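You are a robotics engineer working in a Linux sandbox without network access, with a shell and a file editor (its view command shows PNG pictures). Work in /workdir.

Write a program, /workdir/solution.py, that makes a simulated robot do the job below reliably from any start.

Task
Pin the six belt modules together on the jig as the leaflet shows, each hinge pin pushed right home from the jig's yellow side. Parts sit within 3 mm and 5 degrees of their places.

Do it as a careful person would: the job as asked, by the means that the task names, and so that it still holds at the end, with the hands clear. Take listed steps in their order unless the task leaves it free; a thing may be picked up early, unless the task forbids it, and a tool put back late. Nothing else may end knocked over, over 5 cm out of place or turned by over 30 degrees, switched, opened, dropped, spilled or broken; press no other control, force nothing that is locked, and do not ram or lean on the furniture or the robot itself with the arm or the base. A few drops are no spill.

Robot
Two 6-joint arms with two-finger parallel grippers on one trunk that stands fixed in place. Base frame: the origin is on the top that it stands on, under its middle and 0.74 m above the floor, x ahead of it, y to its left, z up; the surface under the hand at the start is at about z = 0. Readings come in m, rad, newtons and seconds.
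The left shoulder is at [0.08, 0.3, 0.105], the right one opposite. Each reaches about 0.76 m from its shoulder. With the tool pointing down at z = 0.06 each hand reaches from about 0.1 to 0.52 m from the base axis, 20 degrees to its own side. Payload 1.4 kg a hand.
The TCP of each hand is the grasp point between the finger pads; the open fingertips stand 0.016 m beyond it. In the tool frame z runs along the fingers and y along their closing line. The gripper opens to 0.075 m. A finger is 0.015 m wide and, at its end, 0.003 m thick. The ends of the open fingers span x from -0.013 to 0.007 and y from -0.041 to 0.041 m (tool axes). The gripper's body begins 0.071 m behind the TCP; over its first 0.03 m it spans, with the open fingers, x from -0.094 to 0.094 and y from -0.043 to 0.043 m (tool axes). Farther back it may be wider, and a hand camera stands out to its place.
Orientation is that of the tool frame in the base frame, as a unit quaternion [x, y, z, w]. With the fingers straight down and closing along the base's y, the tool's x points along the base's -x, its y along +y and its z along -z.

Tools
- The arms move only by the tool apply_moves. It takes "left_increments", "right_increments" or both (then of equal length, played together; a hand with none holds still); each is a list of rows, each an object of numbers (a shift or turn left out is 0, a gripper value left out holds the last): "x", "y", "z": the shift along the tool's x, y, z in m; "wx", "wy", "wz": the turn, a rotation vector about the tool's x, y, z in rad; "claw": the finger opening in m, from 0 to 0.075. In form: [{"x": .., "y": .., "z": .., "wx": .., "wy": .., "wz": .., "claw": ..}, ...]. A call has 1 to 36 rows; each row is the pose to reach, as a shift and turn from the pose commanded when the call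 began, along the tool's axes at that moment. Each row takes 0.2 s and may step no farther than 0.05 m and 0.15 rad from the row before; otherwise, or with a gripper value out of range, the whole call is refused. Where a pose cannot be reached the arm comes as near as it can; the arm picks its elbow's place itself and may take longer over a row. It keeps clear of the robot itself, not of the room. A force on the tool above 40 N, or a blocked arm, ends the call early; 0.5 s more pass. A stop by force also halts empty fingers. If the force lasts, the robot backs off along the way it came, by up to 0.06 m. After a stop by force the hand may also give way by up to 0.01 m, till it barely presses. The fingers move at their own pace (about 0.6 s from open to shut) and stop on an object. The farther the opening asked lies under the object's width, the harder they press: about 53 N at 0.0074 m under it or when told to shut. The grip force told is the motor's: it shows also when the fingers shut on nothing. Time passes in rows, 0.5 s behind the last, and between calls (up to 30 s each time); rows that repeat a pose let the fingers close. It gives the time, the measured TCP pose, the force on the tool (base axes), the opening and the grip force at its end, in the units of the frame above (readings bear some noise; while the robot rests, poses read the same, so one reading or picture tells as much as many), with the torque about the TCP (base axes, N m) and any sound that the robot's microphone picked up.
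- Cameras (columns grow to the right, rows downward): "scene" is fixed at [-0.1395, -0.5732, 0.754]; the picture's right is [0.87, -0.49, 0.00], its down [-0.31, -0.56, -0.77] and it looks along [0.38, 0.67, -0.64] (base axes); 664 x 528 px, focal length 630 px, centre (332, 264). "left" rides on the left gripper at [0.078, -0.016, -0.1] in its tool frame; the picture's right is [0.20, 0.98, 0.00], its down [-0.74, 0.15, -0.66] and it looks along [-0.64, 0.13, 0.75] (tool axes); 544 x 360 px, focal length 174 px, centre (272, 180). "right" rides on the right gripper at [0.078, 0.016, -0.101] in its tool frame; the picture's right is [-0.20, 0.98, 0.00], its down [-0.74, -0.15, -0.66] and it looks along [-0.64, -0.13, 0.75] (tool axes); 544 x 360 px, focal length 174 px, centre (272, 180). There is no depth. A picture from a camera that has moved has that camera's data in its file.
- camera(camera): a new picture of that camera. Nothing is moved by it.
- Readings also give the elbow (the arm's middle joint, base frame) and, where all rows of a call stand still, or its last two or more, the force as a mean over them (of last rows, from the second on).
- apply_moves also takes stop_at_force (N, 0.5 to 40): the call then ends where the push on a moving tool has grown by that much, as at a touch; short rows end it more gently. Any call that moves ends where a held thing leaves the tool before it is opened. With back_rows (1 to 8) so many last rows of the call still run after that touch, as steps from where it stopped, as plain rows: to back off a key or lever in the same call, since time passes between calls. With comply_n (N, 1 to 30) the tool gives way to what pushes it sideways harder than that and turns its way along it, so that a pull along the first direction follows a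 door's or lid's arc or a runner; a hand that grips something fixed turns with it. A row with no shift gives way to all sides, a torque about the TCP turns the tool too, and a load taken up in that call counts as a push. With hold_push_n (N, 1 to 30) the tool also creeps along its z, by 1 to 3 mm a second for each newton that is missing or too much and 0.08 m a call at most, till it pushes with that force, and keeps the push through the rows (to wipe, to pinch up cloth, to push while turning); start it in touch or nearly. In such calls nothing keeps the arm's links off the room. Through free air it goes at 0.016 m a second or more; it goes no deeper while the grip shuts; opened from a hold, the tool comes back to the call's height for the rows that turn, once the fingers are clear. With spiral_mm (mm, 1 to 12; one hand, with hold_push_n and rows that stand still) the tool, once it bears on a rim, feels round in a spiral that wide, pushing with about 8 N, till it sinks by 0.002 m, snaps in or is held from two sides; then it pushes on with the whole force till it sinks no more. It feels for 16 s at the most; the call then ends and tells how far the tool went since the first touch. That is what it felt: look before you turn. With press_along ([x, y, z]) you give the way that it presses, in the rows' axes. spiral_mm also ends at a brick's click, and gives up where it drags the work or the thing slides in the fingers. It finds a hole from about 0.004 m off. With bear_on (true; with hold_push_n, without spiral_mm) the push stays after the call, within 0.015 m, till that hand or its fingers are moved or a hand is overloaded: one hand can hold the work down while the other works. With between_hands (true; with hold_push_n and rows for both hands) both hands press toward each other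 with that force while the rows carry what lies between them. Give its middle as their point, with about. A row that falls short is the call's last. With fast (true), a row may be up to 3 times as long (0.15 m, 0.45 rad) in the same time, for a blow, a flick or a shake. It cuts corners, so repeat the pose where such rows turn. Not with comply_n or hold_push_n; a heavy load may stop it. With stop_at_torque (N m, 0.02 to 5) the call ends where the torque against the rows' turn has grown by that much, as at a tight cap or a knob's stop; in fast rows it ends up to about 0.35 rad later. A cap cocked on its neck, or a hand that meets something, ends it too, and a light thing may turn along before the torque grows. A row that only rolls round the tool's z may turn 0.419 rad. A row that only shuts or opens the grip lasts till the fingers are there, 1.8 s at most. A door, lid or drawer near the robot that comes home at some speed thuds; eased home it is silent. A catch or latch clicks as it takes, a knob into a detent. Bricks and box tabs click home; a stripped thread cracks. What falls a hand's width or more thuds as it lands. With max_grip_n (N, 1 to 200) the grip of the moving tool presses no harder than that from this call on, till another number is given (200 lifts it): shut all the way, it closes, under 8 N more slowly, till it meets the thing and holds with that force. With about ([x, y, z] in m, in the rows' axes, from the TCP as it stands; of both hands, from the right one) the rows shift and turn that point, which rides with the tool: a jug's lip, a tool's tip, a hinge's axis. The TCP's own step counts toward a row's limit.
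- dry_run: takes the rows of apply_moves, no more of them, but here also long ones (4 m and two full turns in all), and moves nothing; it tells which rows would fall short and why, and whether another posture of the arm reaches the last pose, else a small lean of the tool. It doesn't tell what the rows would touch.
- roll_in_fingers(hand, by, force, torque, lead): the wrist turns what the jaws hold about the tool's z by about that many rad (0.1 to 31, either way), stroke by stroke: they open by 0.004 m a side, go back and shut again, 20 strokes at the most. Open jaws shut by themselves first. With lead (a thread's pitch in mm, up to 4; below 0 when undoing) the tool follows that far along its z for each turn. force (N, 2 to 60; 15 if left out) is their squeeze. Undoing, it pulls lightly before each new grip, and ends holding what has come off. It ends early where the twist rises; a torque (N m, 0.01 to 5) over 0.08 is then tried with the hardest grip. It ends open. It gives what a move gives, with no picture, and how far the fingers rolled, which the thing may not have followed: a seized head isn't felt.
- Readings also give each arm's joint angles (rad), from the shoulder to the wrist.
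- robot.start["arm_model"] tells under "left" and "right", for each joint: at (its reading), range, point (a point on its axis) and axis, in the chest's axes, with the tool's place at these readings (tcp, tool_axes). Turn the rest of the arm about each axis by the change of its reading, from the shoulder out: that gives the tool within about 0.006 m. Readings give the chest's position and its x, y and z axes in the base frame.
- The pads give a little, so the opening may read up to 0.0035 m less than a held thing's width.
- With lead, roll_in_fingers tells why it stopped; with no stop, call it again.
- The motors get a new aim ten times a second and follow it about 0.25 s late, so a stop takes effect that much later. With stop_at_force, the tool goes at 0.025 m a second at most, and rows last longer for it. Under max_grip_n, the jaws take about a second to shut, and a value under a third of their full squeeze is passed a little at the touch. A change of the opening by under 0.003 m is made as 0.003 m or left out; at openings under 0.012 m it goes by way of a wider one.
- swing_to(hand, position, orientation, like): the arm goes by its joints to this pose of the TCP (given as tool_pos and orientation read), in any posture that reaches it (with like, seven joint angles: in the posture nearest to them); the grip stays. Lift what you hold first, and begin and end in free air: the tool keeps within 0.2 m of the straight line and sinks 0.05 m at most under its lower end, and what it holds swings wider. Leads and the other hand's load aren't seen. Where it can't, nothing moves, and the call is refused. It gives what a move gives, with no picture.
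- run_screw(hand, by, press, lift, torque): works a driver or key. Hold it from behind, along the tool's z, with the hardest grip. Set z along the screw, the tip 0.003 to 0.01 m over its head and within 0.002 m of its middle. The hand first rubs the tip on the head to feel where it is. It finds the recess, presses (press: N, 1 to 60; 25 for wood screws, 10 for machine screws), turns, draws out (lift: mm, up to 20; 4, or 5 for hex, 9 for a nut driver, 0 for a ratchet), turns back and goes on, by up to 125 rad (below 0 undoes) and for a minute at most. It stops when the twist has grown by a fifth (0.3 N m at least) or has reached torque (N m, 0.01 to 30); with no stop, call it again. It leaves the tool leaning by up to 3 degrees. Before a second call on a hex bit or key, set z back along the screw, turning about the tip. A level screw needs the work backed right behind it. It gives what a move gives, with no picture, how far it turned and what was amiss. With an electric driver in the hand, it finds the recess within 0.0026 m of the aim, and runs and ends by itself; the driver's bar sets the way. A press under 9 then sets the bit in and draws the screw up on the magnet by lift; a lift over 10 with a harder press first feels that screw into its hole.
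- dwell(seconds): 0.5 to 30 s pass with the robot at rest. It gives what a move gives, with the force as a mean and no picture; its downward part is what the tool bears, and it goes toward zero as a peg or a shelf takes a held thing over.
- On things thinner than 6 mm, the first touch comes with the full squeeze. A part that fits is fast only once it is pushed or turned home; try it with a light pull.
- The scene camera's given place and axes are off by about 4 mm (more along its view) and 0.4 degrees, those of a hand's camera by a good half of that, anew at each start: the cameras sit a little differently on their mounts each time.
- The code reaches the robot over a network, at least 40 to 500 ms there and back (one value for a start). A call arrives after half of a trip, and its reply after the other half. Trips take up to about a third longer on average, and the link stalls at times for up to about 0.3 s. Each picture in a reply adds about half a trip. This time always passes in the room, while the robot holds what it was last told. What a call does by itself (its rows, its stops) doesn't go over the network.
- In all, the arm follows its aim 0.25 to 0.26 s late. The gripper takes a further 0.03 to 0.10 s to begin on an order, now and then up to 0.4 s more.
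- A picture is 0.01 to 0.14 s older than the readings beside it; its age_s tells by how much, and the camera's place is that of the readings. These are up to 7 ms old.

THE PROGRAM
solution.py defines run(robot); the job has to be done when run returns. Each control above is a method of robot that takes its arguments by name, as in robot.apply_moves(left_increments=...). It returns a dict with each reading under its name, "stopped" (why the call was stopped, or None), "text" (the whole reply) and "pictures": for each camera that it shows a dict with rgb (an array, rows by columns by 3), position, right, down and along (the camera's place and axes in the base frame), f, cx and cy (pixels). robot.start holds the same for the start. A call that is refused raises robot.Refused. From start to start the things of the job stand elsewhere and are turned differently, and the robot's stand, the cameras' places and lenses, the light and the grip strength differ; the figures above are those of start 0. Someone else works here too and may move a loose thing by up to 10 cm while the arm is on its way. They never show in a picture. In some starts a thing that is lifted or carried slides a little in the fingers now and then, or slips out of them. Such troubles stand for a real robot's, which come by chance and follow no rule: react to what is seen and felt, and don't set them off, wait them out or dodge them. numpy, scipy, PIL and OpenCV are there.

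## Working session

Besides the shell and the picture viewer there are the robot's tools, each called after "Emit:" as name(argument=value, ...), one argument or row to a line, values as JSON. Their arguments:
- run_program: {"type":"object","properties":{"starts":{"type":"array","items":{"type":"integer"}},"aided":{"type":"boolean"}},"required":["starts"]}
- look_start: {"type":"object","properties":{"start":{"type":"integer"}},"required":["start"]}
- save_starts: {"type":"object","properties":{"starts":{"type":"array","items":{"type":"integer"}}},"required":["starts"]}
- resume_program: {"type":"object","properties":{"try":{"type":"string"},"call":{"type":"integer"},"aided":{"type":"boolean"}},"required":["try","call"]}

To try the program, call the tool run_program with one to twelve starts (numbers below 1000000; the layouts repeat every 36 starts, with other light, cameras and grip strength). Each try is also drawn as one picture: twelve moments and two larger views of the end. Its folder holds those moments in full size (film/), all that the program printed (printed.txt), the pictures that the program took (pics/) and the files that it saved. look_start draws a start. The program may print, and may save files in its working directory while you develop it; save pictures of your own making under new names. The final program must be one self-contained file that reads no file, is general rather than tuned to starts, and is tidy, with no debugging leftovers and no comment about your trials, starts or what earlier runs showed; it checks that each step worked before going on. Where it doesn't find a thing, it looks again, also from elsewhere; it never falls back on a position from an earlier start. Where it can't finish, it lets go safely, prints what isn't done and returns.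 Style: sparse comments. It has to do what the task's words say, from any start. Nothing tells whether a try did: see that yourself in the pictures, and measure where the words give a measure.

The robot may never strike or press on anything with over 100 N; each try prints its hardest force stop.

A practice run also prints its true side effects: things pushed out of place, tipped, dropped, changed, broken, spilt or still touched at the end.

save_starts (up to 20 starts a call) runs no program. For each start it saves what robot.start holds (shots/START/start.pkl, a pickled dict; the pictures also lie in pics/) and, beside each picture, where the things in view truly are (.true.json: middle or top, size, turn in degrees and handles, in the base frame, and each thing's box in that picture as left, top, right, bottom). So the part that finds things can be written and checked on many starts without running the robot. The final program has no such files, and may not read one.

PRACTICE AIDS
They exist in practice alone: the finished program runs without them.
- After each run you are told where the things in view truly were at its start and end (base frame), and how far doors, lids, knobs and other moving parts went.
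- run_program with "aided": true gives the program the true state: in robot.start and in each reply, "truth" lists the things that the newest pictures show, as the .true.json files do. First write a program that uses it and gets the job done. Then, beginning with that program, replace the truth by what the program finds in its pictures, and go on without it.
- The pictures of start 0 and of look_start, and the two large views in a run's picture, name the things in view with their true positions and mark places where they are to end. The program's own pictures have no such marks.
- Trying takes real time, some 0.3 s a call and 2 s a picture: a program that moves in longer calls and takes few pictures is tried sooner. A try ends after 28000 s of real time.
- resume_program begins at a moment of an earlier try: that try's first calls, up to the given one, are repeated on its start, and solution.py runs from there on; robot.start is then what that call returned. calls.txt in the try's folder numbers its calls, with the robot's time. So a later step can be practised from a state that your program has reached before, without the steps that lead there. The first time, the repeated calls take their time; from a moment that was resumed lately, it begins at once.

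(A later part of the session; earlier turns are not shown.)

```bash
cd /workdir && ls && wc -l src/*.py && cat build.sh && cat src/z_run.py && cat src/y_dev.py
```

```text
build.sh
cal.py
old
pics
runs
shots
solution.py
src
start0
tmp
    68 src/a_head.py
    65 src/b_arm.py
   131 src/c_shapes.py
   116 src/d_belief.py
   289 src/e_view.py
   315 src/f_motion.py
   338 src/g_scene.py
   270 src/h_plan.py
   470 src/i_job.py
    70 src/y_dev.py
    14 src/z_run.py
  2146 total
#!/bin/sh
cd /workdir; cat src/[a-x]_*.py src/y_dev.py src/z_run.py > solution.py; python -c "import ast;ast.parse(open('solution.py').read())"
python tmp/chk.py

RESUME = None
def run(robot):
    if RESUME: robot, job = resumed(robot, *RESUME)
    else: robot = Recorder(robot); job = Job(robot)
    try:
        if RESUME: job.start = lambda: None
        try:
            job.work()
        except Trouble as why:
            print("Stopped:", why)
        job.finish()
        print('troubles', sum(l.startswith('TROUBLE') for l in LOG), 'odd', sum('!!' in l for l in LOG), 'calls', len(robot.log))
    finally: robot.dump()


# ---- development only
import pickle, time as _time
np.set_printoptions(precision=1, suppress=True, linewidth=220)
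USUAL = {h + k for h in SIDE for k in ('_tool_pos', '_width', '_orientation', '_joint angles', '_finger_force', '_elbow', '_torque', '_wrist_force', '_mean force', " joints allow a turn about the tool's z of")} | {'chest position', 'chest axes', 'truth', 'text', 'pictures', 'stopped', 'arm_model', 'taken', 'clock'}
class Recorder:
    def __init__(s, robot):
        s.robot, s.log, s.Refused = robot, [], robot.Refused
        s.start = robot.start; s.truth = robot.start.get('truth'); s.keep('start', {}, robot.start)
    def keep(s, name, k, r):
        r = dict(r)
        if r.get('truth'): s.truth = r['truth']
        if 'pictures' in r: r['pictures'] = {c: {**p, 'rgb': cv2.imencode('.png', p['rgb'])[1]} for c, p in r['pictures'].items()}
        s.log.append((name, k, r))
        if name != 'dry_run' and (r.get('stopped') or set(r) - USUAL): log('   !!', len(s.log) - 1 + s.offset, name, r.get('stopped'), {k: r[k] for k in set(r) - USUAL})
    def __getattr__(s, name):
        def call(**k):
            try: r = getattr(s.robot, name)(**k)
            except s.Refused as why:
                s.log.append(('refused ' + name, k, {'text': str(why)})); log('   !! refused', len(s.log) - 1 + s.offset, name, str(why)[:200]); raise
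            s.keep(name, k, r); return r
        return call
    def dump(s): pickle.dump(s.log, open('log.pkl', 'wb')); open('log.txt', 'w').write('\n'.join(LOG) + '\n')

def state_of(sc):
    ids = {id(x): i for i, x in enumerate(sc.unknowns + sc.arms)}
    return dict(cov=sc.cov.astype(np.float64), u=[(u.value, getattr(u, 'present', None), ids.get(id(getattr(u, 'parent', None)))) for u in sc.unknowns],
                arms=[(a.read, a.width, a.command, a.latest) for a in sc.arms], table={k: table_colour(v) for k, v in sc.samples.items()})
def set_state(sc, st):
    L = sc.unknowns + sc.arms; sc.cov = st['cov'].copy()
    for u, (v, p, par) in zip(sc.unknowns, st['u']):
        u.value = v
        if p is not None: u.present = p; u.parent = None if par is None else L[par]
    for a, s in zip(sc.arms, st['arms']): a.read, a.width, a.command, a.latest = s
    sc.samples = {k: [np.tile(v, (100, 100, 1))] * 4 for k, v in st['table'].items()}
_view = Scene.view
def _v(sc, arm=None):
    st = state_of(sc); v = _view(sc, arm)
    if hasattr(sc.robot, 'log') and isinstance(sc.robot, Recorder):
        sc.robot.log[-1][1]['state'] = st; v.n = len(sc.robot.log) - 1 + sc.robot.offset
    return v
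Scene.view = _v
Recorder.offset = 0
_fit = Scene.fit
def _f(sc, view, body, *a, **k):
    ok = _fit(sc, view, body, *a, **k); f = Fit.last
    log(f'      [{getattr(view, "n", "")}] {body.kind} {"ok" if ok else "FAIL"} s{ok:.2f} e{f.edge_score:.2f} c{f.colour_score:.2f} n{f.length:.0f}', f.step[view.camera.parent.play.slot] * 1e3 if view.camera.parent and body.parent is None else '')
    return ok
Scene.fit = _f
_run = Fit.run
def _r(f, *a, **k):
    Fit.last = f; return _run(f, *a, **k)
Fit.run = _r
LOG = []
def log(*a):
    LOG.append(' '.join(map(str, a)))
def checkpoint(job, name):
    r = job.scene.robot; n = len(r.log) - 1 + r.offset
    pickle.dump((n, state_of(job.scene)), open(f'ck_{n}.pkl', 'wb')); log('CHECKPOINT', name, n)
def resumed(robot, run, name):
    log = pickle.load(open(f'/workdir/runs/{run}/log.pkl', 'rb'))
    start = dict(log[0][2]); start['pictures'] = {c: {**p, 'rgb': cv2.imdecode(p['rgb'], 1)} for c, p in start['pictures'].items()}
    n, st = pickle.load(open(f'/workdir/runs/{run}/ck_{name}.pkl', 'rb'))[:2]
    class R:
        def __getattr__(s, k): return getattr(robot, k)
    r = R(); r.start = start
    rec = Recorder(r); rec.offset = n
    job = Job(rec); set_state(job.scene, st)
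    return rec, job
```

```bash
cd /workdir && cat src/i_job.py
```

```text
# ---------------------------------------------------------------- the job

HOME = 1.5 * MM
PADS = pose(FINGERTIP - 5 * MM * Z)


def squared(T, axis):
    """A part's pose in the hand after the pads have centred it and pressed one of its axes into line."""
    turn = np.cross(T[:3, axis], Y * np.sign(T[1, axis]))
    return pose(T[:3, 3] * [1, 0, 1], rot(turn) @ T[:3, :3])


class Job:
    def __init__(self, robot):
        self.scene = Scene(robot)
        self.planner = Planner(self.scene)
        self.arms, self.jig, self.rack = self.scene.arms, self.scene.jig, self.scene.rack
        self.pushes = collections.Counter()
        self.unsure = set()     # parts whose pose between the pads is not to be trusted

    def travel(self, arm, T, claw=None):
        self.scene.make_way(arm)
        arm.travel(T, claw)

    # -- looking

    def look(self, arm, needed=None):
        """Takes a picture and fits the fixtures in view, a body that has to be seen and the load."""
        scene = self.scene
        view = scene.view(arm)
        for body in dict.fromkeys((self.jig, self.rack, needed)):
            if body is needed is not None:
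                self.follow(view, body)
            elif body and scene.shown(view, body) > .3:
                scene.fit(view, body)
        if arm.load:
            self.check_load(arm, view)
        return view

    def follow(self, view, body):
        """Fits a body that has to be seen; a poor fit is tried again with more doubt."""
        scene, prior = self.scene, self.scene.save()
        score = scene.fit(view, body, .45)
        if score < .62:
            first = scene.save()
            scene.restore(prior)
            if body.kind in HANDLING:
                body.doubt(spread(4 * MM, 0, 0, .1))
            else:
                view.camera.parent.play.doubt(2 * PLAY)
            if not scene.fit(view, body, max(.45, score + .06), 1000):
                scene.restore(first)
                if not score:
                    body.present = body.kind not in HANDLING
                    raise Trouble("something is not where it was")

    def check_load(self, arm, view):
        """Follows a part that has slid or swung between the pads."""
        scene, load = self.scene, arm.load
        if arm.width < MM:
            raise Trouble("a part slipped out of the fingers")
        if scene.screened(view, load) > .3:
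            return
        is_pin, across = load.kind == ORANGE, abs(load.value[1, :3])
        least, sigma = .35 if is_pin else .5, np.r_[4 * MM * (1 - across), .15 * across]
        marks = np.array([HEAD_MIDDLE * X, PIN_NECK * X]) if is_pin else load.shape.corners
        saved, before = scene.save(), view.project(carry(load.pose, marks))
        stayed = scene.fit(view, load, 0, 0)
        scene.restore(saved)
        load.doubt(sigma)
        found = scene.fit(view, load, least, 800)
        slid = norm(view.project(carry(load.pose, marks)) - before).mean()
        log('   load', round(stayed, 2), round(found, 2), round(slid, 2))
        if found and (slid < 2.2 or is_pin and found < stayed + .15) or not (found or is_pin) and (scene.matches(view, load) or 1) > .45:
            scene.restore(saved)
            if not is_pin:
                scene.fit(view, load, least, 0)
            return
        if not found:
            guesses = [(view, PADS @ turned(swing * Y) @ inv(PADS) @ load.value) for swing in degrees(-60, 60, 15)]
            swung = scene.best(load, guesses, sigma * [.5, .5, .5, 1, 1, 1], least)
            log('   swung', bool(swung), gap(saved[1][scene.unknowns.index(load)]['value'], load.value) * 1e3)
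        if load not in self.unsure and (is_pin or not found):
            self.unsure.add(load)
            raise Trouble("a part is not in the fingers as it was")

    def aim(self, arm, target, body, tolerance, turn=.012, point=np.zeros(3)):
        """Brings a point of the tool to where it is at a pose that depends on what is seen."""
        for _ in range(6):
            arm.slide(target(), settle=True)
            view = self.look(arm, body)
            miss = gap(arm.pose @ pose(point), target() @ pose(point))
            log('   miss', miss * 1e3)
            if (abs(miss[:3]) < tolerance).all() and norm(miss[3:]) < turn:
                break
        return view

    def observe(self, place, earlier=()):
        """A hand's picture of a place from close by, from another side than the earlier eyes."""
        tools, prices = pose(place) @ OUTLOOKS[0], OUTLOOKS[1]
        for eye in earlier:
            prices = prices + 3 * ramp(norm(carry(tools, MOUNT[:3, 3]) - eye), .14, .04)
        _, arm, k = self.planner.single([(tools, OPEN)], prices)
        if arm is None:
            raise Trouble("no hand can look there")
        self.travel(arm, tools[k], None if arm.load else OPEN)
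        return self.look(arm)

    # -- taking and leaving

    def take(self, plan):
        part, arm = plan.part, plan.arm
        anchor, is_pin = part.parent or part, part.kind == ORANGE

        def tool():
            return part.pose @ plan.turn @ plan.grip

        def check(view):
            if part.parent and (self.scene.matches(view, part) or 1) < .5:
                part.present = False
                raise Trouble("a pin is not where it was")

        if not part.parent:
            part.doubt(spread(2 * MM, 0, 0, .02))
        self.travel(arm, hover(tool()), plan.opening)
        check(self.look(arm, anchor))
        if is_pin:
            check(self.aim(arm, lambda: drawn(tool(), 18 * MM), anchor, 1.5 * MM, .02))
        else:
            self.aim(arm, lambda: raised(tool(), ABOVE), anchor, 3 * MM, .04)
        arm.slide(tool(), speed=.03 if is_pin else .06)
        short = norm(arm.trim(tool(), .8 * MM if is_pin else 1.5 * MM, 3))
        if short > 5 * MM:
            part.present = False
            raise Trouble("the fingers met something beside a part")
        if is_pin:
            view = self.look(arm, part.parent)
            check(view)
            if not part.parent:
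                self.scene.fit(view, part, .5)
        log('   at part', gap(arm.pose, tool()) * 1e3)
        self.close_on(part, arm, plan)

    def close_on(self, part, arm, plan):
        before, axis = arm.pose, abs(plan.grip[:2, 1]).argmax()
        sigma = np.r_[1.5 * MM - 1.1 * MM * np.eye(3)[axis], .006 + .024 * np.eye(3)[axis]]
        askew = part.kind != ORANGE and plan.turn[0, 0] < .99
        if part.kind == ORANGE:
            sigma = [.8 * MM, .2 * MM, .8 * MM, 0, .01, .004]
        arm.grip(0.0)
        log('   width', arm.width)
        if not -3.8 * MM < arm.width - plan.width < 5 * MM * askew:
            part.present = False
            raise Trouble("the fingers did not close on the part")
        self.unsure.discard(part)
        if askew or part.kind == ORANGE and not part.parent and head_of(part.pose)[2] > 7.5 * MM:
            self.unsure.add(part)
        part.put(squared(inv(nudged(before, gap(before, arm.pose) / 2)) @ part.pose @ plan.turn, axis), sigma, arm)

    def release(self, arm, part, T, sigma, parent=None):
        here = arm.pose
        part.put(T, sigma, parent)
        self.unsure.discard(part)
        arm.grip(min(arm.width + 14 * MM, 68 * MM))
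        arm.slide(raised(here, ABOVE), hover(here))

    def set_down(self, arm, part, site, lean):
        leans = HANDLING[part.kind].leans
        self.travel(arm, hover(site @ leans[lean] @ inv(part.value)))
        self.look(arm)
        tool = afloat(raised(site @ leans[lean] @ inv(part.value), -MM), .5 * MM)
        arm.slide(raised(tool, ABOVE), tool, speed=.04)
        arm.trim(tool, [1, 1, MM], 2)
        self.release(arm, part, site @ leans[0], [3 * MM, 5 * MM, .1 * MM, .001, .002, .08])

    def bring(self, parts, giving):
        """Takes one of the parts in hand; gives the plan, or None if the part needs another grip."""
        plan = self.planner.carry_plan(parts, giving, self.unsure)
        if plan.part.parent is not plan.arm:
            self.take(plan)
            plan.arm.slide(raised(plan.arm.pose, ABOVE), hover(plan.arm.pose))
            self.look(plan.arm)
        if plan.site is not None:
            self.set_down(plan.arm, plan.part, plan.site, plan.variant)
        elif plan.part not in self.unsure:
            return plan

    # -- modules

    def place_module(self, number):
        loose = [m for m in self.scene.modules if m.kind == BELT[number] and m.present and m.parent is not self.jig]
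        if not loose:
            raise Trouble("no module of this kind is to be seen")
        goals = self.jig.pose @ seat(number) @ FLIPS
        plan = self.bring(loose, lambda grips: self.planner.at_rest(loose[0], goals[:, None] @ grips))
        if plan:
            self.seat_module(plan.arm, plan.part, number, FLIPS[plan.variant])

    def seat_module(self, arm, module, number, flip):
        def target(height, aside=0.0):
            return self.jig.pose @ pose([aside, 0, height]) @ seat(number) @ flip @ inv(module.value)

        self.travel(arm, hover(target(0)))
        self.look(arm, self.jig)
        for aside in np.array([0, 0, .8, -.8]) * MM:
            self.aim(arm, lambda: target(ABOVE, aside), self.jig, np.array([.45, .7, 1.2]) * MM)
            for height in (8 * MM, -1.5 * MM):
                arm.slide(target(height, aside), speed=.02)
                short = -arm.trim(target(height, aside), [1, 1, 2.7 * MM], 2)[2]
                log('   seat', height, gap(arm.pose, target(height)) * 1e3)
                if short > 4 * MM:
                    break
            else:
                self.release(arm, module, seat(number), SEATED, self.jig)
                return self.check_seat(self.look(arm, self.jig), module, number)
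            arm.slide(target(ABOVE, aside))
            module.doubt(spread(MM, MM, .015, .015))
            arm.play.doubt(2 * PLAY)
            self.look(arm, self.jig)
        self.unsure.add(module)
        raise Trouble("a module does not go down on its peg")

    def check_seat(self, view, module, number):
        saved = self.scene.save()
        module.doubt(spread(2 * MM, 3 * MM, .08, .05))
        found = self.scene.fit(view, module, .5, 600)
        off = gap(seat(number), module.value)
        log('   seated', found, off * 1e3)
        if not found or norm(off[:3]) > 4 * MM or norm(off[3:]) > .11:
            module.put(module.pose, spread(MM, MM, .03, .03))
            module.present = bool(found)
            raise Trouble("a module does not sit on its peg")
        self.scene.restore(saved)

    # -- pins

    def pin_hinge(self, number):
        scene, planner = self.scene, self.planner
        pin = scene.on_jig(scene.pins, HINGES[number])
        if pin is None:
            loose = [p for p in scene.pins if p.present and p.parent is not self.jig]
            if not loose:
                raise Trouble("no pin is to be seen")
            prices = np.array([3 * ((out - LET_GO[0]) / (13 * MM)) ** 3 + planner.pushing(number, out)[0] / 2 for out in LET_GO])
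            if number == 0 or not scene.on_jig(scene.pins, HINGES[number - 1]):
                prices[LET_GO > TIPPING] = np.inf
            plan = self.bring(loose, lambda grips: planner.feeding(number, grips, prices))
            if not plan:
                return
            pin, (depth, roll) = plan.part, divmod(plan.variant, len(ROLLS[0]))
            self.feed_pin(plan.arm, pin, number, ROLLS[0][roll], LET_GO[depth])
        elif norm(scene.stray(pin, number)) > 7 * MM:
            self.right_pin(pin, number)
        self.push_pin(pin, number)

    def feeder(self, pin, number, roll, aside=0.0):
        """The tool's pose as a function of how far out a held pin is."""
        return lambda out: raised(self.scene.hinge(number, out), aside) @ roll @ inv(pin.value)

    def feed_pin(self, arm, pin, number, roll, depth):
        self.travel(arm, self.feeder(pin, number, roll, ABOVE)(ENTRY + 5 * MM))
        self.look(arm, self.jig)
        for aside in np.array([0, 0, 1.8, -1.8]) * MM:
            target = self.feeder(pin, number, roll, aside)
            self.aim(arm, lambda: target(ENTRY + 5 * MM), self.jig, np.array([1.5, .7, .7]) * MM, .015, carry(pin.value, PIN_HALF * X))
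            if self.drive_pin(arm, pin, number, target, depth):
                return
            if pin in self.unsure or arm.width < MM:
                break
        self.unsure.add(pin)
        raise Trouble("a pin does not find its hole")

    def right_pin(self, pin, number):
        plan, out = self.planner.righting(pin, number), self.scene.out(pin, number)
        pin.doubt([3 * MM, 2 * MM, 3 * MM, 0, .05, .03])
        self.take(plan)
        target = self.feeder(pin, number, plan.turn)
        with contextlib.suppress(Trouble):
            plan.arm.slide(target(out), speed=.015)
            self.look(plan.arm, self.jig)
        if not self.drive_pin(plan.arm, pin, number, target, min(LET_GO[1], out - MM)):
            raise Trouble("a pin does not go further in")

    def drive_pin(self, arm, pin, number, target, depth):
        """Feeds a held pin along its hinge and lets go. Where it sticks too early, it is drawn out again."""
        scene, inward = self.scene, self.jig.pose[:3, 0]
        with contextlib.suppress(Trouble):
            for _ in range(3):
                start = scene.out(pin, number)
                for out in np.linspace(start, depth, max(round((start - depth) / (4 * MM)), 1) + 1)[1:]:
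                    arm.inch(target(out))
                    if out + 3 * MM < scene.out(pin, number) < ENTRY - 8 * MM:
                        arm.press(target(out), 3 * inward)
                    log('   fed', round(out * 1e3), gap(pin.pose @ pose(PIN_HALF * X), scene.hinge(number, out) @ pose(PIN_HALF * X))[:3] * 1e3)
                    if scene.out(pin, number) > out + 4 * MM:
                        break
                self.look(arm, self.jig)
                log('   fed to', scene.out(pin, number) * 1e3)
                if not max(depth + .5 * MM, 33 * MM) < scene.out(pin, number) < 42 * MM:
                    break
        if scene.out(pin, number) > max(TIPPING, depth + 2 * MM):
            with contextlib.suppress(Trouble):
                arm.slide(pose((scene.out(pin, number) - ENTRY - 5 * MM) * inward) @ arm.pose, speed=.03)
        if arm.width < MM or scene.out(pin, number) > ENTRY - 6 * MM:
            return False
        here = arm.pose
        scene.hang(pin, number, scene.out(pin, number))
        self.unsure.discard(pin)
        arm.grip(max(arm.width + 8 * MM, 14 * MM))
        arm.slide(drawn(here, 14 * MM), raised(drawn(here, 14 * MM), 20 * MM))
        self.check_pin(self.look(arm, self.jig), pin, number)
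        return True

    def check_pin(self, view, pin, number):
        """Measures how far a pin stands out of its hinge."""
        scene = self.scene
        pin.doubt([3 * MM, 0, 0, 0, 0, 0])
        scene.fit(view, pin, .3, 400)
        match = scene.matches(view, pin)
        log('   pin out', scene.out(pin, number) * 1e3, match, scene.stray(pin, number) * 1e3)
        if match is not None and match < .5:
            pin.present = False
            raise Trouble("a pin is not in its hinge")

    def push_pin(self, pin, number):
        scene = self.scene
        cost, arm, k = self.planner.pushing(number, scene.out(pin, number), [pin])
        if arm is None:
            raise NoWay("no hand can get behind a pin")
        log('PUSH', number, arm.hand, round(cost, 2), 'lean', k // 44 * 10 - 30, 'roll', k // 4 % 11 * 15 - 75, 'yaw', k % 4 * 90)
        start = max(scene.out(pin, number), MM) + 4 * MM

        def tool(out):
            return pose(scene.stray(pin, number) * min(out / (start - 4 * MM), 1) ** 2) @ scene.hinge(number, out) @ PUSHERS[0][k]

        self.travel(arm, raised(tool(start), ABOVE), 0.0)
        self.look(arm, self.jig)
        self.aim(arm, lambda: tool(start), self.jig, 1.2 * MM, .03)
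        for out in np.linspace(start, 0, int(start / (4 * MM)) + 2)[1:]:
            arm.inch(tool(out))
        log('   pushed', gap(arm.pose, tool(0)) * 1e3)
        arm.press(arm.pose, min(8 + 3 * self.pushes[pin], 17) * self.jig.pose[:3, 0])
        self.pushes[pin] += 1
        out = max(gap(arm.pose, tool(0))[:3] @ self.jig.pose[:3, 0], 0)
        scene.hang(pin, number, out)
        back = tool(out + 5 * MM)
        arm.slide(back, raised(back, ABOVE))
        with contextlib.suppress(Trouble):
            arm.slide(raised(back, 2 * ABOVE))
            arm.grip(45 * MM)
        self.check_pin(self.look(arm, self.jig), pin, number)
        if scene.out(pin, number) > HOME:
            raise Trouble("a pin does not go home")

    # -- the whole

    def todo(self):
        """The open steps, in the leaflet's order; pins only once all modules are on."""
        scene = self.scene
        steps = [(f"module {n + 1} is not on the jig", self.place_module, n)
                 for n, y in enumerate(PEGS) if not scene.on_jig(scene.modules, y)]
        unfinished = bool(steps)
        for n in np.argsort([norm(carry(self.jig.pose, y * Y) - BASES).min() for y in HINGES]):
            pin = scene.on_jig(scene.pins, HINGES[n])
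            if unfinished or pin is None or scene.out(pin, n) > HOME:
                steps.append((f"pin {n + 1} is not home", None if unfinished else self.pin_hinge, n))
        return steps

    def inspect(self):
        """Looks over every module on the jig and every pin in it."""
        scene = self.scene
        for numbers in ((0, 1), (2, 3), (4, 5)):
            view = self.observe(carry(self.jig.pose, seat(numbers[0])[:3, 3] - [.01, HINGES[1] / 2, 0]))
            for n in numbers:
                if module := scene.on_jig(scene.modules, PEGS[n]):
                    self.check_seat(view, module, n)
                if n < len(HINGES) and (pin := scene.on_jig(scene.pins, HINGES[n])):
                    self.check_pin(view, pin, n)

    def back_off(self, arm):
        """Takes a hand out of the work: straight up if it can, else along the fingers or away from the robot."""
        for way in (Z, Z, -arm.pose[:3, 2], Z + X / 2):
            if arm.pose[2, 3] > .085:
                return
            with contextlib.suppress(Trouble):
                if not arm.load and MM < arm.width < OPEN - 4 * MM:
                    arm.grip(min(arm.width + 9 * MM, OPEN))
                cramped = arm.room(arm.q[None], arm.width)[2, 0] < 12 * MM
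                free = pose(4 * MM * X) @ arm.pose if cramped else drawn(arm.pose, 10 * MM)
                arm.slide(free, pose(way * (.095 - free[2, 3]) / max(way[2], .5)) @ free)

    def recover(self):
        for arm in self.arms:
            if (part := arm.load) and arm.width < MM:
                self.unsure.discard(part)
                part.put(part.pose, np.zeros(6))
                part.present = False
            self.back_off(arm)
        self.search()

    def examine(self, place):
        views = [self.observe(place)]
        if any(not pin.present for pin in self.scene.pins):
            views += [self.observe(place, [views[0].camera.place]), self.scene.view()]
        self.scene.survey(views)

    def search(self):
        """Looks for whatever has gone astray: first where it last was, then all around."""
        scene = self.scene
        for part in scene.lost:
            if part.kind in HANDLING and part.place.any() and not part.present:
                with contextlib.suppress(Trouble):
                    self.examine(part.place * [1, 1, .3])
        for headings, reach in (((1.25, .5, -.25, -1.), 0.0), ((-.8, -1.4), 0.0), ((1.6, .9, .1, -.6, -1.4), .3)):
            if scene.lost:
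                views = scene.look_around(headings, reach)
                for _, eye, ray in scene.stray_heads(views)[:2]:
                    if any(not pin.present for pin in scene.pins) and self.rack.present:
                        scene.now()
                        with contextlib.suppress(Trouble):
                            self.examine(eye + ray * (.02 - eye[2]) / ray[2])
                scene.now()

    def start(self):
        for arm in self.arms:
            arm.go([arm.q - [0, .15, 0, 0, 0, 0], lookout(arm.q[0])])
        self.search()
        if not (self.jig.present and self.rack.present):
            raise Trouble("the jig or the pin rack is not to be seen")

    def work(self):
        self.start()
        attempts, failures = collections.Counter(), collections.Counter()
        while True:
            steps = [step for step in self.todo() if step[1] and attempts[step[0]] < 10]
            name, step, number = steps[0] if steps else ("inspection", None, None)
            checkpoint(self, name)
            attempts[name] += 1
            self.planner.unrest = .4 * failures[name]
            try:
                if step:
                    step(number)
                elif attempts[name] > 3:
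                    break
                else:
                    self.inspect()
                    if not any(step[1] and attempts[step[0]] < 10 for step in self.todo()):
                        break
            except Trouble as why:
                log('TROUBLE', name, why)
                failures[name] += 1
                attempts[name] += 4 * isinstance(why, NoWay)
                with contextlib.suppress(Trouble):
                    self.recover()
                    if failures[name] == 3:
                        self.inspect()

    def finish(self):
        """Lays down whatever is still held, takes the hands away and tells what is left undone."""
        for arm in self.arms:
            with contextlib.suppress(Trouble):
                self.back_off(arm)
                if arm.load:
                    self.set_down(arm, arm.load, *self.planner.resting_place(arm.load))
            with contextlib.suppress(Trouble):
                arm.park()
        left = [name for name, _, _ in self.todo()]
        print("Not done: " + "; ".join(left) if left else "The belt is pinned.")
```

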